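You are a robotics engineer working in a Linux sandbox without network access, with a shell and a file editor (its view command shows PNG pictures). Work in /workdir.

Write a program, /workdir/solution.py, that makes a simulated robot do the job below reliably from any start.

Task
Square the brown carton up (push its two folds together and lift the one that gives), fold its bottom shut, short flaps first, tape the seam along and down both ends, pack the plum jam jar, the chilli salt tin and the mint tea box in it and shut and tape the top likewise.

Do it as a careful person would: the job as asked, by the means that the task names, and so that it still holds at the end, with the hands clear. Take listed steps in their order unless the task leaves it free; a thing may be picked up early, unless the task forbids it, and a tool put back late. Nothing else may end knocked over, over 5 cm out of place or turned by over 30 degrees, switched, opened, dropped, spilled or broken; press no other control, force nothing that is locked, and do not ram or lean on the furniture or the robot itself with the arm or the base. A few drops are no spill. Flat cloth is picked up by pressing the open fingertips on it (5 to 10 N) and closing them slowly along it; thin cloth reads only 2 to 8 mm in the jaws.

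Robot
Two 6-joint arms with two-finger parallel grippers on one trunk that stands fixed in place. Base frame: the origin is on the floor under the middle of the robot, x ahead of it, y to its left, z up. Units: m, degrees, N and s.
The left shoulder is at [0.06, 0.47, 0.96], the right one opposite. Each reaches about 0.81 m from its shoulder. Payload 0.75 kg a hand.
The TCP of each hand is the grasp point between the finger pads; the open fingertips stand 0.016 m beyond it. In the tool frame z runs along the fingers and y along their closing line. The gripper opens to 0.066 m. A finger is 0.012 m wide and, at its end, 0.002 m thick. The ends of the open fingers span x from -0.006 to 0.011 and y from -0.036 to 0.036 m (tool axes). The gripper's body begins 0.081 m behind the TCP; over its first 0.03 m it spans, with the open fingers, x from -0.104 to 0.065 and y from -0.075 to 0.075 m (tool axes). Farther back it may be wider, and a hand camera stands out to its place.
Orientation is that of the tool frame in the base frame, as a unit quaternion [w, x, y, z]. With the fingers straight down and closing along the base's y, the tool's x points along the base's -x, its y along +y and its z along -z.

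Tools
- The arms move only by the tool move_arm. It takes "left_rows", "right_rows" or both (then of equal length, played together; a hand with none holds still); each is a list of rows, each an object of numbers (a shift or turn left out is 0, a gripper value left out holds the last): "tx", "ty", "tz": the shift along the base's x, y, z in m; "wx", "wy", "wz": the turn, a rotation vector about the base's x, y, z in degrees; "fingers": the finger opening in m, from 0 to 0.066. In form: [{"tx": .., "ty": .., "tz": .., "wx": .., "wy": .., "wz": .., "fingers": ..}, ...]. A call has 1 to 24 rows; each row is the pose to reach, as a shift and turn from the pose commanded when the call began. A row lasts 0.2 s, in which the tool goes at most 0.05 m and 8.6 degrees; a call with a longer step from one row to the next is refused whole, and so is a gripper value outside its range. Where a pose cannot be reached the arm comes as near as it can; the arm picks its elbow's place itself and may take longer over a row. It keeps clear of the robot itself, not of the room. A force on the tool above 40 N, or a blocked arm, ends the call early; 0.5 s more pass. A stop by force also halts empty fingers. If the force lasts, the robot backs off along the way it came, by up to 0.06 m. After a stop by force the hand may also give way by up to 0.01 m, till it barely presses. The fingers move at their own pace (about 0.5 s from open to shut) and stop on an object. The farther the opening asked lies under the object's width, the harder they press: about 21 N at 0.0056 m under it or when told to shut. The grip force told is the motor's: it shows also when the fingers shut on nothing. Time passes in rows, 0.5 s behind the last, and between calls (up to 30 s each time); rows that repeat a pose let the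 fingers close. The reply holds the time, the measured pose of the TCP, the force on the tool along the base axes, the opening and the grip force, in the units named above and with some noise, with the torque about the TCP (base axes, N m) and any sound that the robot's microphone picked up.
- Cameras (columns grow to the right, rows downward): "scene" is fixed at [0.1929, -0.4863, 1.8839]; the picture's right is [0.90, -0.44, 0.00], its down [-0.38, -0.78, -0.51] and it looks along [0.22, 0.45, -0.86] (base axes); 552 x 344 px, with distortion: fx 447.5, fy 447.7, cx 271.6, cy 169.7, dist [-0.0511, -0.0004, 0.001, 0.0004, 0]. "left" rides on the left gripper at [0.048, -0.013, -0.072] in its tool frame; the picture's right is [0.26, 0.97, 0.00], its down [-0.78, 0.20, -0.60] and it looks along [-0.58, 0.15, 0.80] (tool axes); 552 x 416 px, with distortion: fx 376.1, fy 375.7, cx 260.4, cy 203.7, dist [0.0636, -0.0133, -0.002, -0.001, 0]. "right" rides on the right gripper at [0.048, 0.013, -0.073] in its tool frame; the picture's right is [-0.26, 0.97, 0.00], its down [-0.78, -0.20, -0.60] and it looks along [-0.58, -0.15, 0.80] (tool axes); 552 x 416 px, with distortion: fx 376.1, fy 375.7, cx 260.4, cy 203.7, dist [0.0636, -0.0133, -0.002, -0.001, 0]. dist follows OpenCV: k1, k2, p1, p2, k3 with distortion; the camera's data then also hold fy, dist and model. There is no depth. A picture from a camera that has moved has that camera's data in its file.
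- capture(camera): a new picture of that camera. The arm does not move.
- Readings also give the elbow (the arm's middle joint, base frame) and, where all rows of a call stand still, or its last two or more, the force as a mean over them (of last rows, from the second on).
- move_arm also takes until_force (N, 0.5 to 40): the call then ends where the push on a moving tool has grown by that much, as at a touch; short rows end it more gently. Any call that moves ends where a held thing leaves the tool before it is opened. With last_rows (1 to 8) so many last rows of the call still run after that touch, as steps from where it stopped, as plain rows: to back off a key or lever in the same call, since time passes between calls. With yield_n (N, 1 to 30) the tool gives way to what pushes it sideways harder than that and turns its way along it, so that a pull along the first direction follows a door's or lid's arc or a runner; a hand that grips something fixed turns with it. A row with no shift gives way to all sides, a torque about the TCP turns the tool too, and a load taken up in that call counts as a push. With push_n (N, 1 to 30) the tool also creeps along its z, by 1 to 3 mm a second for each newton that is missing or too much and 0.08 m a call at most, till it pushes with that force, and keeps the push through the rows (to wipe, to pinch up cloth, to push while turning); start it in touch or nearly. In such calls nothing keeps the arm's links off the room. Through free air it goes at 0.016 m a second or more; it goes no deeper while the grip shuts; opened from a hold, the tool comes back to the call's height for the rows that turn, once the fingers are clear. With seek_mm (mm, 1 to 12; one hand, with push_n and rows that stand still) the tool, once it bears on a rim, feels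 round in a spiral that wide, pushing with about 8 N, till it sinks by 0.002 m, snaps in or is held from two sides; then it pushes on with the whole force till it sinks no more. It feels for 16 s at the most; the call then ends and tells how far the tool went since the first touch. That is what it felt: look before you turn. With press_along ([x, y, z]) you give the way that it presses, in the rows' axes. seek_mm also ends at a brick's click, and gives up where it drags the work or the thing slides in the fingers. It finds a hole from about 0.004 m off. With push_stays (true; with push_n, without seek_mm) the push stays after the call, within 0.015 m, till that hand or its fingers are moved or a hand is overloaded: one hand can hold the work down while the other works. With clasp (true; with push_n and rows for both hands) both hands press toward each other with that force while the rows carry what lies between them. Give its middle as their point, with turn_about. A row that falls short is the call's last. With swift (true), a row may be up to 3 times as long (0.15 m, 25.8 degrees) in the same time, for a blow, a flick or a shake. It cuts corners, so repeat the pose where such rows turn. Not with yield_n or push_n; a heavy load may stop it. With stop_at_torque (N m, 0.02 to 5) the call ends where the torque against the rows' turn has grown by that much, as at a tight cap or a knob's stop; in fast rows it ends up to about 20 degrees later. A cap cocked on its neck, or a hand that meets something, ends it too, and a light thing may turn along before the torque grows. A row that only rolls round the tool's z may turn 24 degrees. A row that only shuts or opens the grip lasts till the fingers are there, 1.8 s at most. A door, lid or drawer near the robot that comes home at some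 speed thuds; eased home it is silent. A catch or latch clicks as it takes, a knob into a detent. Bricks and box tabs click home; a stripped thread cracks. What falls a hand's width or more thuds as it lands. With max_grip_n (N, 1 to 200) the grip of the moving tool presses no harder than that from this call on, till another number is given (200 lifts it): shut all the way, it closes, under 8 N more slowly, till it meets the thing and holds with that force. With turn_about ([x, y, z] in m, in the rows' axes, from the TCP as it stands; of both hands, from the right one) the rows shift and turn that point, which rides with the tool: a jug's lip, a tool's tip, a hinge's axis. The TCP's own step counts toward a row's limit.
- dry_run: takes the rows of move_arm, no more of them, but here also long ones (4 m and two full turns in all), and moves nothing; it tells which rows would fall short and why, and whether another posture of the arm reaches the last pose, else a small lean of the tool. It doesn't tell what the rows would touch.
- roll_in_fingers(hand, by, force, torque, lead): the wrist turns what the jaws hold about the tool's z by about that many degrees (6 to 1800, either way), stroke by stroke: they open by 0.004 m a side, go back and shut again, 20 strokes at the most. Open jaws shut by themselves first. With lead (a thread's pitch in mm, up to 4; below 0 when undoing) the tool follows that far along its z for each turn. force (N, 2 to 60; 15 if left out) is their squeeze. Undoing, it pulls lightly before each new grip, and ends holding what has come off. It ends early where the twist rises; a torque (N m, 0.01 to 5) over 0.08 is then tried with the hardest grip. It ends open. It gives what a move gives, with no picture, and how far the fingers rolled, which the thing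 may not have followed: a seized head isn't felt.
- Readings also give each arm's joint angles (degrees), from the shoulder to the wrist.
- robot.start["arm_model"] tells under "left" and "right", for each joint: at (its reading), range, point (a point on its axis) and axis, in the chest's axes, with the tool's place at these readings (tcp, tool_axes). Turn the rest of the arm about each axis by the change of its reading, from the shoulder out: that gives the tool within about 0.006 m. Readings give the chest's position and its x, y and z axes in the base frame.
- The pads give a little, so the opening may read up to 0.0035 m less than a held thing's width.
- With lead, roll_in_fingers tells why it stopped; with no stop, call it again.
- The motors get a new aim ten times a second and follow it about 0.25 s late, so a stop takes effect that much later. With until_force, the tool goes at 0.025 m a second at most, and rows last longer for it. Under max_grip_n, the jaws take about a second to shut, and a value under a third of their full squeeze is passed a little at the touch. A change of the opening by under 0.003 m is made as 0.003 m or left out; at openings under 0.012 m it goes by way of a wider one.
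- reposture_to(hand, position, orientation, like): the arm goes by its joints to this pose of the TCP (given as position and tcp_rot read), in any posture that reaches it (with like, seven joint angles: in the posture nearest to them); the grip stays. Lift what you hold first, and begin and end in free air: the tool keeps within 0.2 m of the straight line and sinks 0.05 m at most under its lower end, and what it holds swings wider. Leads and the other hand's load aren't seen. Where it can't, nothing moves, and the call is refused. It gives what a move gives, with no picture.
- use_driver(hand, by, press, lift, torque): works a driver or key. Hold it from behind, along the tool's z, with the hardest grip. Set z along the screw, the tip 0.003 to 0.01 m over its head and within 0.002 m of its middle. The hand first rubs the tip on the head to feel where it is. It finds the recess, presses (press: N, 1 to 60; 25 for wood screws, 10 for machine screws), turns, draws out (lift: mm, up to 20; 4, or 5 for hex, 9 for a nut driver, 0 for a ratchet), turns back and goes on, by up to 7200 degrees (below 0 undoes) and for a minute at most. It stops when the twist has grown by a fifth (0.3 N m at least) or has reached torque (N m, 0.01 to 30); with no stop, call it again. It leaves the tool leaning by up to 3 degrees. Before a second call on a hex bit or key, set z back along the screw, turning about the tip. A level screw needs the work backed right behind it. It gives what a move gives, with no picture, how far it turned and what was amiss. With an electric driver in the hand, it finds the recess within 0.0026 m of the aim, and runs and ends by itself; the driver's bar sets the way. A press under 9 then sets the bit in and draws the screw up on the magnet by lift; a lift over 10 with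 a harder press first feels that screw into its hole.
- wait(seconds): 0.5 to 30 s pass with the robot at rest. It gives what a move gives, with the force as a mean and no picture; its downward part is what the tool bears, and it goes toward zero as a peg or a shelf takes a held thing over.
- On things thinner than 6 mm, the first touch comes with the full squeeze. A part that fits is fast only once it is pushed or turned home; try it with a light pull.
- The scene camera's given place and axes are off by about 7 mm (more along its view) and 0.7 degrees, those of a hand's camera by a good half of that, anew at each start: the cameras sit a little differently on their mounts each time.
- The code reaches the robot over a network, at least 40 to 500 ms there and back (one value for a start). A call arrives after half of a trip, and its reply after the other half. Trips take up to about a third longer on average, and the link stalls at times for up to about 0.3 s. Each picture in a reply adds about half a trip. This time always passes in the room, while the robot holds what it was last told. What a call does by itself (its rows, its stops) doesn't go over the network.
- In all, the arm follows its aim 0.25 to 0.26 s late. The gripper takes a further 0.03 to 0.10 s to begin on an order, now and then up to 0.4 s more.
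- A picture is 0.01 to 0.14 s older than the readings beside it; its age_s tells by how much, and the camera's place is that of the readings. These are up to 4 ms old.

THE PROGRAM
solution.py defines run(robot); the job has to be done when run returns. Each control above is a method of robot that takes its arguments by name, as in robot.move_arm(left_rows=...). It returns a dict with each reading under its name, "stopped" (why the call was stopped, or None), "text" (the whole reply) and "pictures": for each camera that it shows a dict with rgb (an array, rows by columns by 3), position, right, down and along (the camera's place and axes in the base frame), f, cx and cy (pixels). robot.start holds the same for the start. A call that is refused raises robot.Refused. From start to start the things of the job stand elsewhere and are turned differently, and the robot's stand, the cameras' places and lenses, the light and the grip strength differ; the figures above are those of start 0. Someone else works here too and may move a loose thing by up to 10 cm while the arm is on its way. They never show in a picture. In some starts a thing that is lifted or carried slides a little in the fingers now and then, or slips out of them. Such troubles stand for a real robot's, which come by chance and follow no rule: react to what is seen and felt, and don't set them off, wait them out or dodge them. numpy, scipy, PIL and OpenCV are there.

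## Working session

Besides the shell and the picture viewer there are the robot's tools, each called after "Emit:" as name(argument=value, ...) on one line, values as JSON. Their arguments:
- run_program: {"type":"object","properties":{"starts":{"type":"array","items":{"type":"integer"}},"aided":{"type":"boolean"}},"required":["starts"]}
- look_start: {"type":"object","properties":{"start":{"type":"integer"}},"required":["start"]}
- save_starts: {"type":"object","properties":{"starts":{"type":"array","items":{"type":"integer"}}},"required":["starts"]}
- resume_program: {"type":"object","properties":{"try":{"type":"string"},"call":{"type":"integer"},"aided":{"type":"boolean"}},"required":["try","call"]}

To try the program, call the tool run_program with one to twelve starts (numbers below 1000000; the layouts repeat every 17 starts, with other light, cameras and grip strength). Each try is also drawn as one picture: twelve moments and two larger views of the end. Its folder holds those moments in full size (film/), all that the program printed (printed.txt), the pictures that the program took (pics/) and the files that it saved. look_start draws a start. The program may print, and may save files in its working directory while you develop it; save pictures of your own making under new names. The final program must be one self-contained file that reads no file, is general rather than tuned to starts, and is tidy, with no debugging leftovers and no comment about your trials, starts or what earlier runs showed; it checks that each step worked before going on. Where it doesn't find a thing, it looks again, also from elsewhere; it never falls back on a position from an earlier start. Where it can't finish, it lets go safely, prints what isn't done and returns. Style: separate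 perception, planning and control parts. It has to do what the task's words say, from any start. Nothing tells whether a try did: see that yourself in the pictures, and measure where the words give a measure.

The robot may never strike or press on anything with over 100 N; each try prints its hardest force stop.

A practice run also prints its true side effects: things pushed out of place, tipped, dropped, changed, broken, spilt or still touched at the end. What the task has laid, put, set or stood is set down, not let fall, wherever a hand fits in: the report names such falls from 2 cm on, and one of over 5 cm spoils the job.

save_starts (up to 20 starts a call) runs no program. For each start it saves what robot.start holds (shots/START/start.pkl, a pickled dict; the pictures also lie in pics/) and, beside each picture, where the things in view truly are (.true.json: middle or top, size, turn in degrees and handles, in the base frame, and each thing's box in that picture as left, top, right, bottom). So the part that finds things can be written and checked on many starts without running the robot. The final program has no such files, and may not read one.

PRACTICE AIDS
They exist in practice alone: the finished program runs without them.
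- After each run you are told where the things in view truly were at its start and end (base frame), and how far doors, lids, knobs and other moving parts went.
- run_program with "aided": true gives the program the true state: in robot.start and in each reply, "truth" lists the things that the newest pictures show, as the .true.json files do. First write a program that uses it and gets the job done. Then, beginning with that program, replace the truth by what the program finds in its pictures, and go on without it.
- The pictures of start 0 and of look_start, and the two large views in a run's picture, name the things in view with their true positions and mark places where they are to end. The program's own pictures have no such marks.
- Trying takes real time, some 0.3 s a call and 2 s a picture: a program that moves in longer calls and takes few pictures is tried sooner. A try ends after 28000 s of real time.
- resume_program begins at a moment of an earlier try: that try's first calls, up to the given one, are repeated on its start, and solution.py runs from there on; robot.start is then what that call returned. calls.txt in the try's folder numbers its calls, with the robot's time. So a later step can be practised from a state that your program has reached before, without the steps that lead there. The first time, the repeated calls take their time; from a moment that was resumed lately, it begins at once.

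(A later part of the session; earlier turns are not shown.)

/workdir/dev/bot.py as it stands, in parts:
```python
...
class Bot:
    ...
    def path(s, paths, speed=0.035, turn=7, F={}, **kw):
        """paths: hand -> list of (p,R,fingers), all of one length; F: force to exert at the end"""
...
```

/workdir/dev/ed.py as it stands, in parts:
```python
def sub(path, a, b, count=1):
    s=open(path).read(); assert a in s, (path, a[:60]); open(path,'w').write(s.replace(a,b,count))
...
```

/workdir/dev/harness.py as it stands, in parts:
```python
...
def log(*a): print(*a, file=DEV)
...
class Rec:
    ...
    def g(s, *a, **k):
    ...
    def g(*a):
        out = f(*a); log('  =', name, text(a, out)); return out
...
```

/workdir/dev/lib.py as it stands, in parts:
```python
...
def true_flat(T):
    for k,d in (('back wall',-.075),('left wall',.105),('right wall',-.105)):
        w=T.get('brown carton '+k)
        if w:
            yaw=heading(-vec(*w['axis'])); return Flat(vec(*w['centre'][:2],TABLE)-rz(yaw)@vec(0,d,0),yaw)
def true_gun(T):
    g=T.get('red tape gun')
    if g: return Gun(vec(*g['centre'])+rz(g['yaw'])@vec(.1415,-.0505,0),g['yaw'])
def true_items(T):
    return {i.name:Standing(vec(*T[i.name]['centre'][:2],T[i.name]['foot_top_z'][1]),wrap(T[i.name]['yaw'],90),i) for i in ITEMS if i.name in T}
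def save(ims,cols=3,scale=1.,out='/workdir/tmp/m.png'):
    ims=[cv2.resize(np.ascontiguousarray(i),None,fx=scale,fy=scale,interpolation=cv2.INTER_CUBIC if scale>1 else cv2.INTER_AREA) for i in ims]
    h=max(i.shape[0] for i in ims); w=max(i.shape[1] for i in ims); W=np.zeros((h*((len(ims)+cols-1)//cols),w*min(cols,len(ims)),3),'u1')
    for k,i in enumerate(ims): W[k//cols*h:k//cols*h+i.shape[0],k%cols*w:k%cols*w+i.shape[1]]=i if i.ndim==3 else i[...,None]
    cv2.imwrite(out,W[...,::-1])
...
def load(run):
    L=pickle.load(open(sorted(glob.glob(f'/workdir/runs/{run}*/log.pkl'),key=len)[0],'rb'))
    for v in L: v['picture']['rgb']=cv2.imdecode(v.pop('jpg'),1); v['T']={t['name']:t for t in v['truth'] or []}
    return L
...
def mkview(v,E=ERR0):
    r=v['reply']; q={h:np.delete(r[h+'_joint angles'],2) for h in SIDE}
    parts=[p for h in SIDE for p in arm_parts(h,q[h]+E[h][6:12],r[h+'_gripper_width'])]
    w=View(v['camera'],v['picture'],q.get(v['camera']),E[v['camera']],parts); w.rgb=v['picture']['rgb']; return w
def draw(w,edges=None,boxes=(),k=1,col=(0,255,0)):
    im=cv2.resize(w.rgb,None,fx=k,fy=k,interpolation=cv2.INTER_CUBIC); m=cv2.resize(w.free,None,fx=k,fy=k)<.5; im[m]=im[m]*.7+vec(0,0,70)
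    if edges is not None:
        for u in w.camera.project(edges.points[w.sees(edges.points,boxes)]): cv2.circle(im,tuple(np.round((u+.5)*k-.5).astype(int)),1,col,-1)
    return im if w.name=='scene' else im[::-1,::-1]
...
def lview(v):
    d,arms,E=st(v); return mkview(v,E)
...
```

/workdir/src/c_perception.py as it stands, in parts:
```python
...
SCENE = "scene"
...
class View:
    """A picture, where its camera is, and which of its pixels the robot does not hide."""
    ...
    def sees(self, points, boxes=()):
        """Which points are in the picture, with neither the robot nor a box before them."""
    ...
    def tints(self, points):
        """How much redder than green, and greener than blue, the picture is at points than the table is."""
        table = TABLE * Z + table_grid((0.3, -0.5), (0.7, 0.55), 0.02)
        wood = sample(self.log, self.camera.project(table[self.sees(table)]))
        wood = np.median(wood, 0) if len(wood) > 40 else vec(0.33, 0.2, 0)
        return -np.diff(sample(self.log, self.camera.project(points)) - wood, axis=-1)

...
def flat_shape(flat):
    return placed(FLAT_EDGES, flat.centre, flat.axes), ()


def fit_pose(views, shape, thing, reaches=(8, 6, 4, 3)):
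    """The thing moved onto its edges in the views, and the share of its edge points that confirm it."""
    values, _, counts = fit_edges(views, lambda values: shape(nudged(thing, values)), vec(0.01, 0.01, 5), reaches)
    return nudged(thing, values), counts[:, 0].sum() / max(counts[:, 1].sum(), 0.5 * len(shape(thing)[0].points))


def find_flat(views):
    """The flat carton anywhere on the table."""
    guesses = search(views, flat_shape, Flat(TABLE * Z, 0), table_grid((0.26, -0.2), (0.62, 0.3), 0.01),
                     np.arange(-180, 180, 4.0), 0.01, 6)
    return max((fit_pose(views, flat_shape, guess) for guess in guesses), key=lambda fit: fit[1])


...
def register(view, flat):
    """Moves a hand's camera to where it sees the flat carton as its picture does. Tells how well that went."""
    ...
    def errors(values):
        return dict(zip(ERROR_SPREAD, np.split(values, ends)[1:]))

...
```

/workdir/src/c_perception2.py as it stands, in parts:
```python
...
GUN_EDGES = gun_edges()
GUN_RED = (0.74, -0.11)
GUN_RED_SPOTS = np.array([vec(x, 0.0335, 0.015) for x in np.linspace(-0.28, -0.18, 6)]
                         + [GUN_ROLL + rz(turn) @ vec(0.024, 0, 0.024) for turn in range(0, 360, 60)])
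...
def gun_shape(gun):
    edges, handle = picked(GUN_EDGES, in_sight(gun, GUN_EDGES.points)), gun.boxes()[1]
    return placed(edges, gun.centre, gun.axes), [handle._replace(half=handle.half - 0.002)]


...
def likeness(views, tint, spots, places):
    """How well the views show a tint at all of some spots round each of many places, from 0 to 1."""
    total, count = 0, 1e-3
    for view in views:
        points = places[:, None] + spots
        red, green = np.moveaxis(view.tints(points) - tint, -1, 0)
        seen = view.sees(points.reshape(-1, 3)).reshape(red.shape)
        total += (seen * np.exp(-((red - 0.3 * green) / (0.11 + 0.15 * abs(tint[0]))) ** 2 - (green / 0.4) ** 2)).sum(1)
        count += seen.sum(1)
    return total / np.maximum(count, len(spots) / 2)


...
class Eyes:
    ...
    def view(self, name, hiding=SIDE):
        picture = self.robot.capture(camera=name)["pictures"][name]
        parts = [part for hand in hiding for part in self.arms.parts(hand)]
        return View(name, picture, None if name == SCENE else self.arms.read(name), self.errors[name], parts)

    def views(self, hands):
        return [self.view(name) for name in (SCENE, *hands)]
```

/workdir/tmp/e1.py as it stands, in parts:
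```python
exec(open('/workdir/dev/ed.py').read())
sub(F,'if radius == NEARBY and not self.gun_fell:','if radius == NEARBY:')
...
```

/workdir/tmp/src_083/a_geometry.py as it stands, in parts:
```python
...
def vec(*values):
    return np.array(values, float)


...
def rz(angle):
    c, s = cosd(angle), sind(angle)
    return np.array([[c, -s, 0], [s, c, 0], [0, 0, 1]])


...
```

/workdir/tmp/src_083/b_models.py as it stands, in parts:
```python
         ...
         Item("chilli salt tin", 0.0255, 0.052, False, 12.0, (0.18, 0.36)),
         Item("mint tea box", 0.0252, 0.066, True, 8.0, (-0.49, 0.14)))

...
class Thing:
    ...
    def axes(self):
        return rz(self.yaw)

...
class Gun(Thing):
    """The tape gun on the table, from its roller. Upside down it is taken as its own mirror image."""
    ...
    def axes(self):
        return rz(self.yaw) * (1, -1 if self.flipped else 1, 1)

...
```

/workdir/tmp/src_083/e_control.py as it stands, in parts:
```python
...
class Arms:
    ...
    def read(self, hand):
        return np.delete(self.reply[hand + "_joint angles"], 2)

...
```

```bash
cd /workdir && cat > /tmp/a.py <<'E'
exec(open('dev/lib.py').read())
L=load('084_start174')
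ims=[]
for i in (130,131,132,133,134):
    w=lview(L[i]); g=Gun(vec(.615,.247,.769),-1); ims.append(draw(w,*gun_shape(g)))
    print(i,w.name,fit_pose([w],gun_shape,g,(14,10,6,4))[1], likeness([w],GUN_RED,GUN_RED_SPOTS@g.axes.T,g.centre[None]))
save(ims,3)
E
OMP_NUM_THREADS=1 python /tmp/a.py; sed -n 1,17p src/d_planning2.py; sed -n 52,122p src/c_perception.py
```

```text
130 scene 0.9485294117647058 [0.775]
131 scene 0.9558823529411765 [0.769]
132 left 0.9338235294117647 [0.068]
133 scene 0.9130434782608695 [0.878]
134 left 0.9176470588235294 [0.125]


def both(value_of):
    return {hand: value_of(hand) for hand in SIDE}


def raised(step, height):
    return {hand: shifted(pose, height * Z) for hand, pose in step.items()}


def overlooking(hand, target):
    """A pose from which a hand's camera sees what lies round a point."""
    return reachable(hand, looking(hand, target, rz(heading(target - shoulder(hand))) @ ry(-5) @ DOWN, 0.33))


# ---- Squaring the carton up ----

class View:
    """A picture, where its camera is, and which of its pixels the robot does not hide."""

    def __init__(self, name, picture, joints, errors, hiding):
        self.name, self.joints = name, joints
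        u, _, v = np.linalg.svd(np.column_stack([picture["right"], picture["down"], picture["along"]]))
        self.given = Camera(vec(*picture["position"]), u @ v, vec(picture["f"], picture.get("fy", picture["f"])),
                            vec(picture["cx"], picture["cy"]), vec(*picture.get("dist", np.zeros(5))))
        self.camera = self.corrected(errors)
        self.log = blur(np.log(picture["rgb"].astype(np.float32) + 12), 0.7)
        free = np.ones(self.log.shape[:2], np.uint8)
        for part in hiding:
            ahead = part[(part - self.camera.position) @ self.camera.axes[:, 2] > 0.015]
            if len(ahead) > 2:
                cv2.fillConvexPoly(free, cv2.convexHull(self.camera.project(ahead).astype(np.int32)), 0)
        margin = 7 if name == SCENE else 31
        self.free = cv2.erode(free, np.ones((margin, margin))).astype(np.float32)
        self.maps = {}

    def corrected(self, errors):
        """The camera, given the errors (mm and degrees) of its mount and of its arm's joints and place."""
        camera = self.given
        camera = camera.moved(camera.axes @ errors[:3] / 1000, from_rotvec(camera.axes @ errors[3:6]), camera.position)
        if self.name == SCENE:
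            return camera
        read, true = forward(self.name, self.joints), forward(self.name, self.joints + errors[6:12])
        return camera.moved(true.p - read.p + errors[12:] / 1000, true.R @ read.R.T, read.p)

    def scale(self, point):
        """Pixels to the metre at a point."""
        return self.camera.focal[0] / np.linalg.norm(point - self.camera.position)

    def sees(self, points, boxes=()):
        """Which points are in the picture, with neither the robot nor a box before them."""
        seen = sample(self.free, self.camera.project(points)) > 0.99
        for box in boxes:
            start = (points - box.centre) @ box.axes
            ray = (self.camera.position - points) @ box.axes + 1e-12
            ends = (np.stack([-box.half, box.half])[:, None] * 0.999 - start) / ray
            enter, leave = ends.min(0).max(1), ends.max(0).min(1)
            seen &= (enter > leave) | (leave * np.linalg.norm(ray, axis=1) < 0.001)
        return seen

    def tints(self, points):
        """How much redder than green, and greener than blue, the picture is at points than the table is."""
        table = TABLE * Z + table_grid((0.3, -0.5), (0.7, 0.55), 0.02)
        wood = sample(self.log, self.camera.project(table[self.sees(table)]))
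        wood = np.median(wood, 0) if len(wood) > 40 else vec(0.33, 0.2, 0)
        return -np.diff(sample(self.log, self.camera.project(points)) - wood, axis=-1)

    def maps_at(self, point, slack, contrast):
        """Edge maps that allow for so many metres of error near a point."""
        level = max(0, round(np.log(slack * self.scale(point) / 1.5) / np.log(1.25)))
        if (level, contrast) not in self.maps:
            self.maps[level, contrast] = self.edge_maps(1.5 * 1.25 ** level, contrast)
        return self.maps[level, contrast]

    def edge_maps(self, slack, contrast):
        """How much an edge of each direction stands out within so many pixels of each pixel."""
        smooth = blur(self.log, max(0.6, slack / 4))
        dx, dy = (cv2.Sobel(smooth, -1, *order) / 8 for order in ((1, 0), (0, 1)))
        xx, xy, yy = (blur((a * b).sum(2), max(1.0, slack / 3)) for a, b in ((dx, dx), (dx, dy), (dy, dy)))
        size = np.sqrt(np.hypot(xx - yy, 2 * xy))
        strength = size / (size + 0.4 * contrast / max(1.0, slack / 4)) * self.free
        direction = np.degrees(np.arctan2(2 * xy, xx - yy)) / 2
        maps = []
        for turn in np.arange(TURNS) * 180 / TURNS:
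            found = blur((strength * np.exp(-(wrap(direction - turn, 180) / 14) ** 2)).astype(np.float32), slack / 2)
            maps.append((found - blur(found, 3 * slack)) * self.free)
        return np.vstack(maps)
```

View /workdir/tmp/m.png

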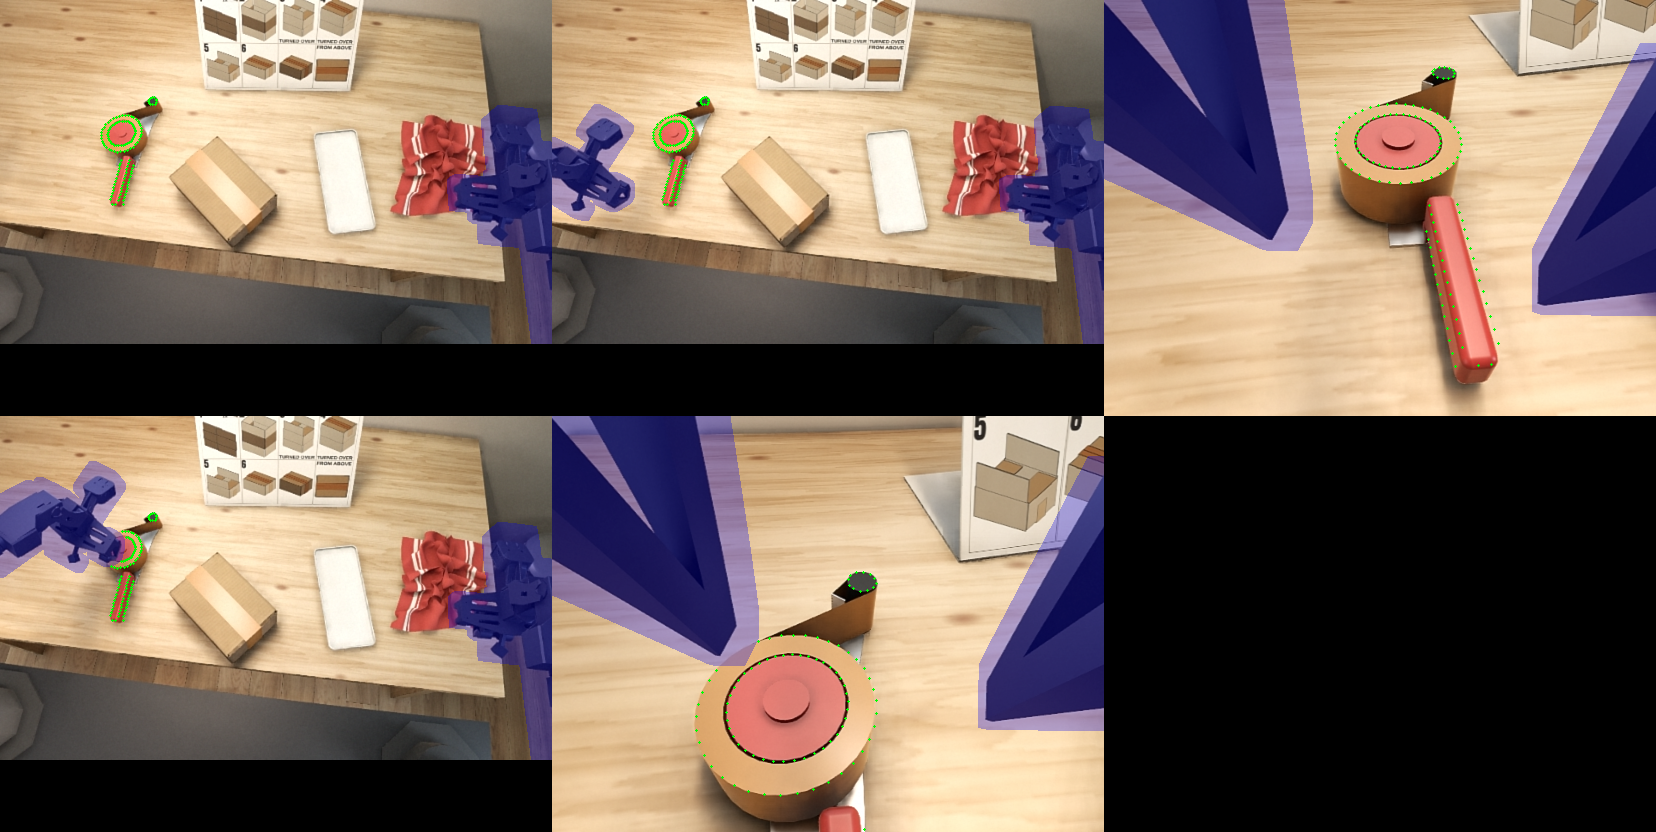

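```bash
cd /workdir && cat > /tmp/a.py <<'E'
exec(open('dev/lib.py').read())
rows=[]
for d in sorted(glob.glob('runs/08[0-4]_start*')):
    if not os.path.exists(d+'/log.pkl'): continue
    L=load(d.split('/')[-1]); out={}
    for i,v in enumerate(L):
        T=v['T']; g=T.get('red tape gun')
        if g and abs(g['centre'][2]-.769)<.004 and v['camera']!='right' and (v['camera']!='scene' or i%5==0):
            try: w=lview(v)
            except Exception as e: continue
            G=true_gun(T); P=G.centre+GUN_RED_SPOTS@G.axes.T; s=w.sees(P)
            if s.sum()>=5:
                G,sh=fit_pose([w],gun_shape,G,(14,10,6,4)); P=G.centre+GUN_RED_SPOTS@G.axes.T; s=w.sees(P)
                if sh>.6 and s.sum()>=5: out.setdefault(w.name,[]).append(np.median(w.tints(P)[s],0))
    print(d[-12:],*[f"{k} n{len(a)} red {np.min(a,0)[0]:.2f}..{np.max(a,0)[0]:.2f} green {np.min(a,0)[1]:.2f}..{np.max(a,0)[1]:.2f} |" for k,a in out.items()])
E
OMP_NUM_THREADS=1 python /tmp/a.py 2>&1 | tail -30
```

```text
s/080_start8 scene n1 red 0.81..0.81 green -0.11..-0.11 | left n1 red 0.79..0.79 green -0.11..-0.11 |
s/081_start8
s/082_start8
/083_start10 left n6 red 0.70..0.79 green -0.12..-0.11 | scene n4 red 0.74..0.77 green -0.11..-0.08 |
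/083_start11 scene n2 red 0.63..0.63 green -0.17..-0.15 | left n2 red 0.38..0.39 green -0.21..-0.21 |
/083_start12 scene n1 red 0.84..0.84 green -0.09..-0.09 |
/083_start13 scene n5 red 0.86..0.92 green -0.11..-0.10 | left n13 red 0.37..0.82 green -0.17..-0.10 |
/083_start14 scene n1 red 0.82..0.82 green -0.14..-0.14 |
/083_start16 left n5 red 0.42..0.83 green -0.19..-0.13 | scene n3 red 0.82..0.85 green -0.15..-0.13 |
s/083_start5 scene n4 red 0.73..0.78 green -0.17..-0.11 | left n9 red 0.40..0.81 green -0.17..-0.14 |
s/083_start8 scene n12 red 0.79..0.86 green -0.16..-0.09 | left n15 red 0.37..0.82 green -0.16..-0.06 |
084_start170 left n12 red 0.44..0.54 green -0.21..-0.17 |
084_start174 left n29 red 0.37..0.80 green -0.14..-0.09 | scene n11 red 0.63..0.85 green -0.11..-0.07 |
084_start175 scene n7 red 0.79..0.83 green -0.10..-0.08 | left n7 red 0.41..0.82 green -0.17..-0.12 |
084_start178 scene n7 red 0.78..0.83 green -0.11..-0.08 | left n6 red 0.73..0.74 green -0.11..-0.09 |
084_start180 left n5 red 0.74..0.79 green -0.15..-0.13 | scene n5 red 0.80..0.85 green -0.14..-0.12 |
084_start181 scene n4 red 0.60..0.79 green -0.19..-0.14 | left n4 red 0.74..0.84 green -0.17..-0.15 |
084_start182 scene n6 red 0.75..0.85 green -0.13..-0.11 | left n7 red 0.43..0.82 green -0.18..-0.13 |
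084_start183 scene n4 red 0.82..0.83 green -0.14..-0.13 | left n4 red 0.73..0.77 green -0.18..-0.13 |
084_start184
084_start186 left n6 red 0.73..0.79 green -0.18..-0.12 | scene n8 red 0.79..0.85 green -0.14..-0.12 |
```

```bash
cd /workdir && cat > /tmp/a.py <<'E'
exec(open('dev/lib.py').read())
out={}
spots=np.array([rz(turn) @ X * 0.018 for turn in range(0, 360, 30)])
for d in sorted(glob.glob('runs/08[34]_start*')):
    if not os.path.exists(d+'/log.pkl'): continue
    L=load(d.split('/')[-1])
    for i,v in enumerate(L):
        T=v['T']
        if v['camera']=='left' or not ('pack' in v['where'] or (i in (16,17,18,19,20))): continue
        I=true_items(T)
        if not I: continue
        try: w=lview(v)
        except Exception as e: continue
        for n,t in I.items():
            if t.centre[2]>.83: continue
            t,sh=fit_pose([w],top_shape,t,(14,10,6,4))
            P=t.centre+spots; s=w.sees(P)
            if sh>.6 and s.sum()>=10: out.setdefault((n,w.name,'in' if t.centre[1]>-.1 else 'out'),[]).append((*np.median(w.tints(P)[s],0),likeness([w],t.item.tint,spots,t.centre[None])[0],int(d.split('start')[1]),i))
for k,a in sorted(out.items()):
    a=np.array(a); print(k,len(a),'red',np.percentile(a[:,0],(0,10,50,90,100)),'green',np.percentile(a[:,1],(0,10,50,90,100)),'like',np.percentile(a[:,2],(0,10,50)),a[a[:,2].argmin(),3:])
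E
OMP_NUM_THREADS=1 python /tmp/a.py 2>&1 | tail -30
```

```text
('chilli salt tin', 'right', 'in') 18 red [0.022 0.06  0.129 0.194 0.261] green [0.023 0.051 0.113 0.164 0.188] like [0.222 0.422 0.538] [183. 113.]
('chilli salt tin', 'right', 'out') 21 red [0.13  0.133 0.152 0.176 0.208] green [0.163 0.195 0.241 0.32  0.334] like [0.74  0.817 0.889] [  5. 102.]
('chilli salt tin', 'scene', 'in') 12 red [0.018 0.079 0.121 0.186 0.298] green [0.072 0.09  0.138 0.206 0.374] like [0.433 0.522 0.704] [174. 112.]
('chilli salt tin', 'scene', 'out') 168 red [0.127 0.142 0.182 0.213 0.247] green [0.167 0.27  0.383 0.431 0.492] like [0.774 0.914 0.96 ] [12. 16.]
('mint tea box', 'right', 'in') 12 red [-0.514 -0.504 -0.438 -0.321 -0.209] green [0.028 0.028 0.05  0.081 0.082] like [0.074 0.287 0.795] [178. 117.]
('mint tea box', 'right', 'out') 20 red [-0.516 -0.497 -0.466 -0.445 -0.422] green [0.081 0.095 0.131 0.161 0.203] like [0.844 0.935 0.96 ] [181. 116.]
('mint tea box', 'scene', 'out') 198 red [-0.538 -0.517 -0.493 -0.465 -0.452] green [0.084 0.111 0.129 0.166 0.2  ] like [0.928 0.97  0.988] [170.  20.]
('plum jam jar', 'right', 'in') 24 red [-0.202 -0.187 -0.019  0.044  0.097] green [-0.192  0.024  0.215  0.282  0.304] like [0.343 0.411 0.643] [180. 101.]
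('plum jam jar', 'right', 'out') 11 red [-0.11  -0.049 -0.019  0.007  0.018] green [0.082 0.124 0.262 0.302 0.312] like [0.762 0.777 0.829] [  8. 143.]
('plum jam jar', 'scene', 'in') 35 red [-0.161 -0.142 -0.113 -0.021 -0.018] green [-0.2   -0.173 -0.067  0.241  0.252] like [0.431 0.508 0.636] [174. 104.]
('plum jam jar', 'scene', 'out') 113 red [-0.148 -0.091 -0.037  0.021  0.035] green [-0.034  0.087  0.218  0.299  0.322] like [0.644 0.836 0.926] [184.  16.]
```

```bash
cd /workdir && sed -n 140,180p src/e_control.py; sed -n 108,162p src/d_planning.py; sed -n 146,164p src/c_perception.py; head -30 runs/084_start184/dev.txt | cut -c1-150
```

```text
    def grip(self, hands, opening, **options):
        self.play([{hand: (self.arm[hand].goal, opening) for hand in hands}], **options)

    def settle(self, *hands):
        """Works off what the joints lack of their aim. For free air only."""
        for _ in range(3):
            late = [hand for hand in hands if np.linalg.norm(self.lack(hand)) > 0.0015]
            if not late:
                return
            for hand in late:
                arm = self.arm[hand]
                lack = arm.goal - self.joints(hand)
                lack[np.abs(lack) < 0.06] = 0
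                arm.way = np.where(lack, np.sign(lack), arm.way)
                arm.bias = np.clip(arm.bias + 0.8 * lack, -0.8, 0.8)
            self.play([{hand: (self.arm[hand].goal, self.arm[hand].opening) for hand in late}])

    def reposture(self, hand, q):
        """Goes to joint angles by an absolute command, after which the commanded pose is known again."""
        arm = replace(self.arm[hand], goal=q, way=np.sign(q - self.arm[hand].goal), bias=np.zeros(6), push=0 * Z)
        sent = arm.command()
        x, y, z, w = map(float, Rotation.from_matrix(sent.R).as_quat())
        self.note(self.robot.reposture_to(hand=hand, position=sent.p.tolist(), orientation=[w, x, y, z],
                                          like=np.insert(q, 2, 0).tolist()))
        self.arm[hand] = replace(arm, sent=sent)
        if self.reply["stopped"]:
            raise Trouble(f"a move was cut short: {self.reply['stopped']}")

    def posture(self, hand, pose, flipped=False):
        return postures(hand, reachable(hand, shifted(pose, -self.arm[hand].base)))[flipped]

    def travel(self, targets, boxes):
        """Takes each hand round the boxes to a pose or to joint angles."""
        ends = {hand: self.posture(hand, end) if isinstance(end, Pose) else end for hand, end in targets.items()}
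        bodies = {hand: Body(arm.goal, getattr(targets.get(hand), "opening", arm.opening), arm.load)
                  for hand, arm in self.arm.items()}
        for rows in plan_travel(bodies, ends, ROOM + boxes):
            for hand in rows[0]:
                self.arm[hand].bias = np.zeros(6)
            self.play(rows)


def plan_travel(bodies, ends, boxes):
    """Lists of rows that take the arms to their ends: together where they keep apart, else one after the other."""
    def apart(row):
        left, right = (body_points(hand, bodies[hand]._replace(q=row[hand][0])) for hand in SIDE)
        return cKDTree(left).query(right, distance_upper_bound=0.025)[0].min() > 0.025

    for order in permutations(ends):
        now, routes = dict(bodies), {}
        for hand in order:
            other = RIGHT if hand == LEFT else LEFT
            route = find_route(hand, now[hand], ends[hand], boxes, cKDTree(body_points(other, now[other])))
            if route is None:
                break
            routes[hand] = [(q, now[hand].opening) for q in route]
            now[hand] = now[hand]._replace(q=ends[hand])
        else:
            rows = [{hand: route[min(index, len(route) - 1)] for hand, route in routes.items()}
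                    for index in range(max(map(len, routes.values())))]
            if len(routes) == 1 or all(map(apart, rows)):
                return [rows]
            return [[{hand: row} for row in route] for hand, route in routes.items()]
    raise OutOfReach(f"no free way for the {' and the '.join(ends)} arm")


def looking(hand, target, R, distance):
    """Pose whose camera sees a point between the open fingers."""
    side = SIDE[hand]
    return Pose(target - R @ (vec(0.048, -0.013 * side, -0.072) + distance * unit((-0.62, 0.13 * side, 0.78))), R, OPEN)


def calibration_postures(hand, flat, count=7):
    """Postures as unlike each other as can be from which a hand's camera sees the flat carton, in a short round."""
    options = []
    for sway, pitch, roll, distance in product(range(-45, 46, 15), range(-50, 21, 14), range(-120, 121, 30),
                                               (0.27, 0.35)):
        R = rz(heading(flat.centre - shoulder(hand))) @ rx(sway) @ ry(pitch) @ rz(roll) @ DOWN
        pose = looking(hand, flat.point(0, 0.015, 0), R, distance)
        if pose.p[2] - flat.centre[2] < 0.7 * distance - 0.045:
            continue
        if np.linalg.norm(pose.p - HAND * R[:, 2] - shoulder(hand)) < REACH - 0.01:
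            q = postures(hand, pose)[0]
            if (abs(q[3]) < 75 and 25 < q[4] < 112 and abs(q[5]) < 100
                    and clearance(arm_parts(hand, q, OPEN), ROOM + [leaflet_zone()]) > 0.04):
                options.append(q)
    if len(options) < count:
        raise Trouble(f"the {hand} hand cannot get a good view of the carton")
    options = np.array(options)
    scaled = options / vec(25, 25, 35, 45, 30, 70)
    chosen = [np.linalg.norm(scaled - scaled.mean(0), axis=1).argmax()]
    while len(chosen) < count:
        chosen.append(np.linalg.norm(scaled[:, None] - scaled[chosen], axis=2).min(1).argmax())
    return min(permutations(options[chosen]),
               key=lambda order: np.abs(np.diff([ASIDE, *order, ASIDE], axis=0)).max(1).sum())

def flat_edges():
    """Outline, slots and creases of the flat carton's upper layer."""
    def at(x, y):
        return x, y, FLAT_TOP - TABLE - 0.035 * max(y - 0.03, 0)

    segments = [(at(-0.04, 0.03), at(0.04, 0.03), DARK_LINE)]
    for s in (1, -1):
        near, far = sorted((s * 0.055, s * 0.115))
        segments += [(at(s * 0.1235, -0.175), at(s * 0.1235, 0.025), STEP),
                     (at(near, -0.177), at(far, -0.177), STEP), (at(near, 0.177), at(far, 0.177), STEP),
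                     (at(near, 0.027), at(far, 0.027), DARKER_LEFT), (at(far, 0.033), at(near, 0.033), DARKER_LEFT),
                     (at(s * LONG_CREASE, -0.175), at(s * LONG_CREASE, 0.025), DARK_LINE),
                     (at(s * SHORT_CREASE, 0.035), at(s * SHORT_CREASE, 0.175), DARK_LINE)]
    return line_edges(segments, FAINT)


FLAT_EDGES = flat_edges()

> 0 t=0 survey pic 0
   1 survey travel n19 L lack[0 0 -1] F[3 2 1] w66 R lack[-0 -0 -1] F[0 -2 0] w66   
   5 survey travel n21 L lack[0 1 3] F[-2 2 -1] w66  | [455 22 740] 7.5 
   6 survey travel n13 L lack[2 1 -1] F[-1 4 0] w66   
   8 survey travel n7 L lack[-0 -0 -2] F[-3 5 0] w66   
   10 survey travel n21 L lack[0 1 1] F[3 -4 -1] w66   
   11 survey travel n8 L lack[-1 1 -1] F[0 0 2] w66   
   13 survey travel n12 L lack[0 0 -1] F[-5 4 0] w66   
   15 survey travel n10 L lack[-0 -0 -4] F[1 -0 1] w66   
   17 survey travel n7 L lack[-1 -0 0] F[5 -4 0] w66   
   19 survey travel n12 L lack[-0 -1 0] F[-3 6 -2] w66   
   21 survey travel n21 L lack[-2 -1 -2] F[4 -0 1] w66   
   22 survey travel n10 L lack[-1 -0 -1] F[3 1 1] w66   
   23 survey travel n21 R lack[-1 -0 3] F[0 0 1] w66   
   24 survey travel n10 R lack[-1 -0 3] F[1 -1 1] w66   
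   26 survey travel n21 R lack[1 1 -0] F[-2 -4 -1] w66   
   27 survey travel n1 R lack[1 2 -0] F[-3 -3 0] w66   
   29 survey travel n15 R lack[-0 0 1] F[-0 1 -2] w66   
   31 survey travel n21 R lack[-1 -0 0] F[3 1 0] w66   
   32 survey travel n6 R lack[-1 -2 -1] F[3 0 -1] w66   
   34 survey travel n11 R lack[-1 0 -1] F[2 2 0] w66   
   36 survey travel n13 R lack[-1 0 1] F[-2 -4 0] w66   
   38 survey travel n18 R lack[-1 1 -1] F[-7 -3 -0] w66   
   40 survey travel n21 R lack[-3 -1 -1] F[3 0 1] w66   
   41 survey travel n7 R lack[-2 0 -1] F[2 -2 1] w66   
TROUBLE survey the views of the flat carton do not agree
> 42 t=88 let_go pic 16
> 42 t=88 let_go/note_losses pic 16
   43 let_go shift n5 L lack[0 -2 3] F[-1 -2 -2] w66 R lack[0 1 4] F[-1 2 -2] w66   
> 45 t=97 survey pic 16
```

```bash
cd /workdir && cat > /tmp/a.py <<'E'
exec(open('dev/lib.py').read())
L=load('084_start184')
w=mkview(L[0]); t=true_flat(L[0]['T']); f,s=find_flat([w]); print(f,s,t,fit_pose([w],flat_shape,t))
ims=[draw(w,flat_shape(f)[0],k=2),draw(w,flat_shape(t)[0],k=2)]
save(ims,1)
E
OMP_NUM_THREADS=1 python /tmp/a.py
```

```text
Traceback (most recent call last):
  File "/tmp/a.py", line 3, in <module>
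    w=mkview(L[0]); t=true_flat(L[0]['T']); f,s=find_flat([w]); print(f,s,t,fit_pose([w],flat_shape,t))
                                                                            ~~~~~~~~^^^^^^^^^^^^^^^^^^
  File "/workdir/src/c_perception.py", line 291, in fit_pose
    values, _, counts = fit_edges(views, lambda values: shape(nudged(thing, values)), vec(0.01, 0.01, 5), reaches)
                        ~~~~~~~~~^^^^^^^^^^^^^^^^^^^^^^^^^^^^^^^^^^^^^^^^^^^^^^^^^^^^^^^^^^^^^^^^^^^^^^^^^^^^^^^^^
  File "/workdir/src/c_perception.py", line 212, in fit_edges
    edges, boxes = model(values)
                   ~~~~~^^^^^^^^
  File "/workdir/src/c_perception.py", line 291, in <lambda>
    values, _, counts = fit_edges(views, lambda values: shape(nudged(thing, values)), vec(0.01, 0.01, 5), reaches)
                                                              ~~~~~~^^^^^^^^^^^^^^^
  File "/workdir/src/c_perception.py", line 250, in nudged
    return replace(thing, centre=thing.centre + vec(*values[:2], 0), yaw=wrap(thing.yaw + values[2]))
                                 ^^^^^^^^^^^^
AttributeError: 'NoneType' object has no attribute 'centre'
```

```bash
cd /workdir && cat > /tmp/a.py <<'E'
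exec(open('dev/lib.py').read())
L=load('084_start184')
w=mkview(L[0]); t=true_flat(L[1]['T']); f,s=find_flat([w]); print(f,s,t,fit_pose([w],flat_shape,t))
V=[mkview(v) for v in L[1:15]]
print([round(register(v,f),2) for v in V])
ims=[draw(w,flat_shape(f)[0],k=2)]+[np.vstack([draw(v,flat_shape(f)[0]) for v in (V[0],V[8])])]
save(ims,2)
E
OMP_NUM_THREADS=1 python /tmp/a.py; sed -n 172,231p src/c_perception.py
```

```text
Flat(centre=array([ 0.452, -0.155,  0.74 ]), yaw=np.float64(-166.79577881210295)) 0.5245901639344263 Flat(centre=array([0.454, 0.022, 0.74 ]), yaw=np.float64(7.480886179523676)) (Flat(centre=array([0.448, 0.003, 0.74 ]), yaw=np.float64(9.780214696327818)), np.float64(0.17142857142857143))
[np.float64(0.53), np.float64(0.54), np.float64(0.59), np.float64(0.6), np.float64(0.59), np.float64(0.69), np.float64(0.7), np.float64(0.72), np.float64(0.54), np.float64(0.75), np.float64(0.67), np.float64(0.59), np.float64(0.62), np.float64(0.56)]


def match_edges(view, edges, boxes, reach):
    """Finds each visible edge point within so many pixels across its edge."""
    index = np.flatnonzero(view.sees(edges.points, boxes))
    if not len(index):
        return Match(index, np.zeros((0, 2)), np.zeros((0, 2)), 0)
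    edges = picked(edges, index)
    pixels, normals = image_normals(view.camera, edges)
    wide = int(np.clip(0.0035 * view.scale(edges.points.mean(0)), 2, 5))
    across, along = np.arange(-reach - wide, reach + wide + 1), np.arange(-wide, wide + 1)
    grid = (pixels[:, None, None] + across[:, None, None] * normals[:, None, None]
            + along[:, None] * (normals[:, ::-1] * (1, -1))[:, None, None])
    colour = sample(view.log, grid).mean(2)
    light, count = colour.mean(2), 2 * reach + 1
    change = colour[:, wide + 1:][:, :count] - colour[:, wide - 1:][:, :count]
    line = (light[:, :count] + light[:, -count:]) / 2 - light[:, wide:-wide]
    response = np.choose(edges.kind[:, None], [np.linalg.norm(change, axis=2), line, -change.mean(2)])
    best = (response * (1 - 0.5 * np.linspace(-1, 1, count) ** 2)).argmax(1)
    before, peak, after = (response[np.arange(len(best)), np.clip(best + k, 0, count - 1)] for k in (-1, 0, 1))
    offset = best - reach + np.clip(0.5 * (before - after) / np.minimum(before - 2 * peak + after, -1e-6), -1, 1)
    free = sample(view.free, grid[:, :, wide]).min(1) > 0.99
    good = free & (best > 0) & (best < count - 1) & (peak > edges.contrast)
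    return Match(index[good], (pixels + normals * offset[:, None])[good], normals[good], free.sum())


def fit_edges(views, model, spread, reaches, camera=lambda view, values: view.camera):
    """Fits values, zero beforehand give or take their spread, so that a model's edges lie on those in the views.

    model(values) gives edges and the boxes that may hide them. Returns the values, their uncertainty,
    and for each view how many edge points were confirmed and how many were looked for.
    """
    values = np.zeros(len(spread))

    def misses(values):
        points = model(values)[0].points
        return [((camera(view, values).project(points[match.index]) - match.pixels) * match.normals).sum(1)
                for view, match in zip(views, matches)]

    for reach in reaches:
        edges, boxes = model(values)
        matches = [match_edges(view, edges, boxes, max(2, round(reach * (0.5 if view.name == SCENE else 1))))
                   for view in views]
        noise = np.concatenate([np.full(len(match.index), max(0.8, reach / 4) * (0.6 if view.name == SCENE else 1))
                                for view, match in zip(views, matches)])
        miss = np.concatenate(misses(values)) / noise
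        slopes = np.column_stack([(np.concatenate(misses(values + 0.01 * step)) / noise - miss) / 0.01
                                  for step in np.diag(spread)])
        change = np.zeros(len(spread))
        for softness in (1e4, 300, 30, 6, 2, 1, 1, 1):
            weighted = slopes.T / (1 + (miss + slopes @ change) ** 2 / softness) / 4
            covariance = np.linalg.inv(weighted @ slopes + np.eye(len(spread)))
            change = -covariance @ (weighted @ miss + values / spread)
        values = values + change * spread
        for view in views:
            view.camera = camera(view, values)
    slack = [max(1.0 if view.name == SCENE else 2.0, 0.0013 * view.scale(edges.points.mean(0))) for view in views]
    counts = [((np.abs(miss) < most).sum(), match.tried) for miss, most, match in zip(misses(values), slack, matches)]
    return values, np.sqrt(np.diag(covariance)) * spread, np.array(counts)
```

View /workdir/tmp/m.png

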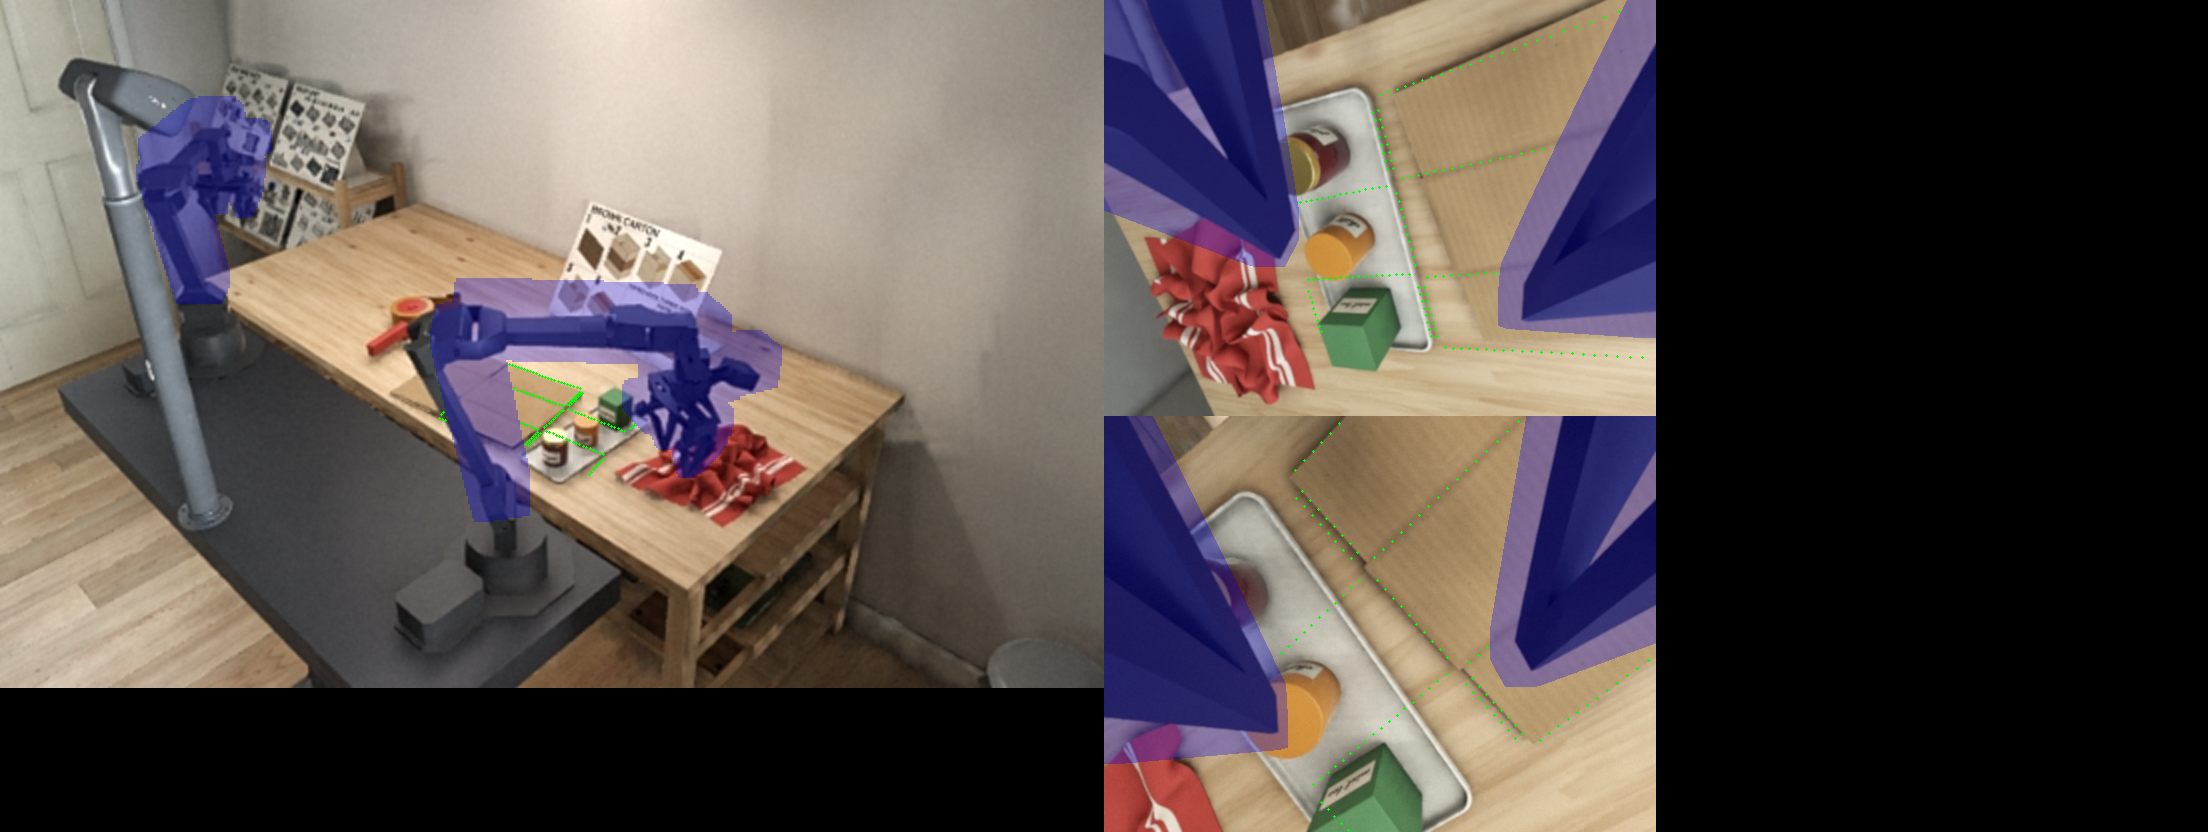

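```bash
cd /workdir && grep -l "held thing left" runs/*/dev.txt | while read f; do echo -n "$f: "; grep -h "held thing left" $f | grep -v TROUBLE | awk '{printf "%s:%s/%s ", $1,$2,$3}'; echo; done | cut -c1-150; sed -n 84,139p src/e_control.py
```

```text
runs/077_start4/dev.txt: 388:pack/shift 
runs/078_start8/dev.txt: 60:put_gun/travel 
runs/082_start8/dev.txt: 85:CODE/travel Trouble('a:move/was 
runs/083_start13/dev.txt: 707:put_gun/travel 
runs/083_start8/dev.txt: 558:take_gun/shift 
runs/084_start174/dev.txt: 461:put_gun/travel 
runs/084_start186/dev.txt: 311:pick/shift 
    def note(self, reply):
        self.reply = reply
        self.heard += "".join(line for line in reply["text"].split("\n") if line.startswith("heard"))

    def wait(self, seconds):
        self.note(self.robot.wait(seconds=seconds))

    def play(self, rows, push=None, **options):
        """Sends rows of (joint angles, opening), split where a row would be too long. A push builds up gently."""
        orders = []
        state = {hand: replace(self.arm[hand]) for hand in rows[0]}
        changes = {hand: (push or {}).get(hand, 0 * Z) - arm.push for hand, arm in state.items()}
        ramp = 1 + int(max(map(np.linalg.norm, changes.values())) / 3)
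        for number, row in enumerate(rows + rows[-1:] * (ramp - len(rows))):
            before, state = state, {hand: replace(arm) for hand, arm in state.items()}
            for hand, arm in state.items():
                q, arm.opening = row[hand]
                arm.way, arm.goal = np.clip(arm.way + (q - arm.goal) / 0.15, -1, 1), q
                arm.push = arm.push + changes[hand] / ramp * (number < ramp)
                arm.sent = arm.command()
            count = 1 + int(max(max(np.linalg.norm(arm.sent.p - before[hand].sent.p) / 0.048,
                                    np.linalg.norm(to_rotvec(arm.sent.R @ before[hand].sent.R.T)) / 8.3)
                                for hand, arm in state.items()))
            orders += [{hand: replace(arm, sent=between(before[hand].sent, arm.sent, index / count))
                        for hand, arm in state.items()} for index in range(1, count + 1)]
        for first in range(0, len(orders), 21):
            self.send(orders[first:first + 21], options)

    def send(self, orders, options):
        keys = ("tx", "ty", "tz", "wx", "wy", "wz", "fingers")
        rows = {}
        for hand in orders[0]:
            origin = self.arm[hand].sent
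            rows[hand + "_rows"] = [
                dict(zip(keys, map(float, (*arm.sent.p - origin.p, *to_rotvec(arm.sent.R @ origin.R.T), arm.opening))))
                for arm in (order[hand] for order in orders)]
        self.note(self.robot.move_arm(**rows, **options))
        self.arm.update(orders[-1])
        if self.reply["stopped"] or "out of reach" in self.reply["text"]:
            for hand in orders[0]:
                arm = self.arm[hand]
                arm.goal, arm.push = self.joints(hand), 0 * Z
                arm.sent = arm.command()
            raise Trouble(f"a move was cut short: {self.reply['stopped'] or 'out of reach'}")

    def follow(self, steps, speed=0.035, turn=7, push=None, **options):
        """Takes the hands through steps of poses, at so many metres and degrees a row."""
        start = {hand: self.arm[hand].goal for hand in steps[0]}
        steps = [{hand: shifted(pose, -self.arm[hand].base) for hand, pose in step.items()} for step in steps]
        self.play(sample_motion(start, steps, speed, turn), push, **options)

    def move(self, hand, *poses, push=None, **options):
        self.follow([{hand: pose} for pose in poses], push=None if push is None else {hand: push}, **options)

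    def shift(self, shifts, **options):
        self.follow([{hand: shifted(self.goal(hand), shift) for hand, shift in shifts.items()}], **options)
```

```bash
cd /workdir && cat dev/ed.py && cat > /tmp/e.py <<'E'
exec(open('dev/ed.py').read())
sub(C,"GUN_RED = (0.74, -0.11)","GUN_RED = (0.65, -0.13)")
sub(C,"(0.11 + 0.15 * abs(tint[0]))","(0.11 + 0.8 * tint[0] ** 2)")
sub(B,"(-0.49, 0.14)","(-0.45, 0.12)")
sub(C,"""    def views(self, hands):
        return [self.view(name) for name in (SCENE, *hands)]""","""    def views(self, hands):
        \"\"\"Those of the hands, and of the scene camera unless its errors could not be learnt.\"\"\"
        return [self.view(name) for name in (SCENE, *hands) if self.errors[name] is not None]""")
sub(C,"""        return View(name, picture, None if name == SCENE else self.arms.read(name), self.errors[name], parts)""","""        return View(name, picture, None if name == SCENE else self.arms.read(name), self.errors.get(name), parts)""")
E
grep -n "errors" src/*.py dev/*.py | cut -c1-140
```

```text
def sub(path, a, b, count=1):
    s=open(path).read(); assert a in s, (path, a[:60]); open(path,'w').write(s.replace(a,b,count))
def cut(path, a, b, new):
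    s=open(path).read(); i=s.index(a); j=s.index(b,i); open(path,'w').write(s[:i]+new+s[j:])
A,B,C1,C,D1,D,E_,F=['/workdir/src/'+n+'.py' for n in 'a_geometry b_models c_perception c_perception2 d_planning d_planning2 e_control f_job'.split()]
H='/workdir/dev/harness.py'
src/a_geometry.py:28:JOINT_LOW = np.array([-170, -102, 4, -170, -102, -169.0])       # short of the stops by the readings' errors
src/c_perception.py:55:    def __init__(self, name, picture, joints, errors, hiding):
src/c_perception.py:60:        self.camera = self.corrected(errors)
src/c_perception.py:71:    def corrected(self, errors):
src/c_perception.py:72:        """The camera, given the errors (mm and degrees) of its mount and of its arm's joints and place."""
src/c_perception.py:74:        camera = camera.moved(camera.axes @ errors[:3] / 1000, from_rotvec(camera.axes @ errors[3:6]), camera.positio
src/c_perception.py:77:        read, true = forward(self.name, self.joints), forward(self.name, self.joints + errors[6:12])
src/c_perception.py:78:        return camera.moved(true.p - read.p + errors[12:] / 1000, true.R @ read.R.T, read.p)
src/c_perception.py:325:    def errors(values):
src/c_perception.py:330:                                  lambda view, values: view.corrected(errors(values)[view.name]))
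src/c_perception.py:334:    return errors(values), nudged(flat, values)
src/c_perception2.py:237:    """Takes pictures and knows the errors of the cameras."""
src/c_perception2.py:241:        self.errors = {name: np.zeros(len(spread)) for name, spread in ERROR_SPREAD.items()}
src/c_perception2.py:246:        return View(name, picture, None if name == SCENE else self.arms.read(name), self.errors[name], parts)
src/e_control.py:22:    """What an arm was last told, and what is known of its errors and its load."""
src/e_control.py:77:    def set_errors(self, hand, offsets, base):
src/f_job.py:96:        """Finds all things, and learns the errors of the arms and cameras from views of the flat carton."""
src/f_job.py:115:        self.eyes.errors, flat = calibrate(scene, views, again)
src/f_job.py:117:            self.arms.set_errors(hand, self.eyes.errors[hand][6:12], self.eyes.errors[hand][12:] / 1000)
dev/harness.py:60:        return repr((dict((k, v) for k, v in vars(j).items() if k not in ('arms', 'eyes', 'robot')), {h: replace(a, load=a
dev/harness.py:62:    d, j.arms.arm, j.eyes.errors = eval(text, dict(globals(), array=np.array, Item=lambda name, **k: next(i for i in ITEMS
```

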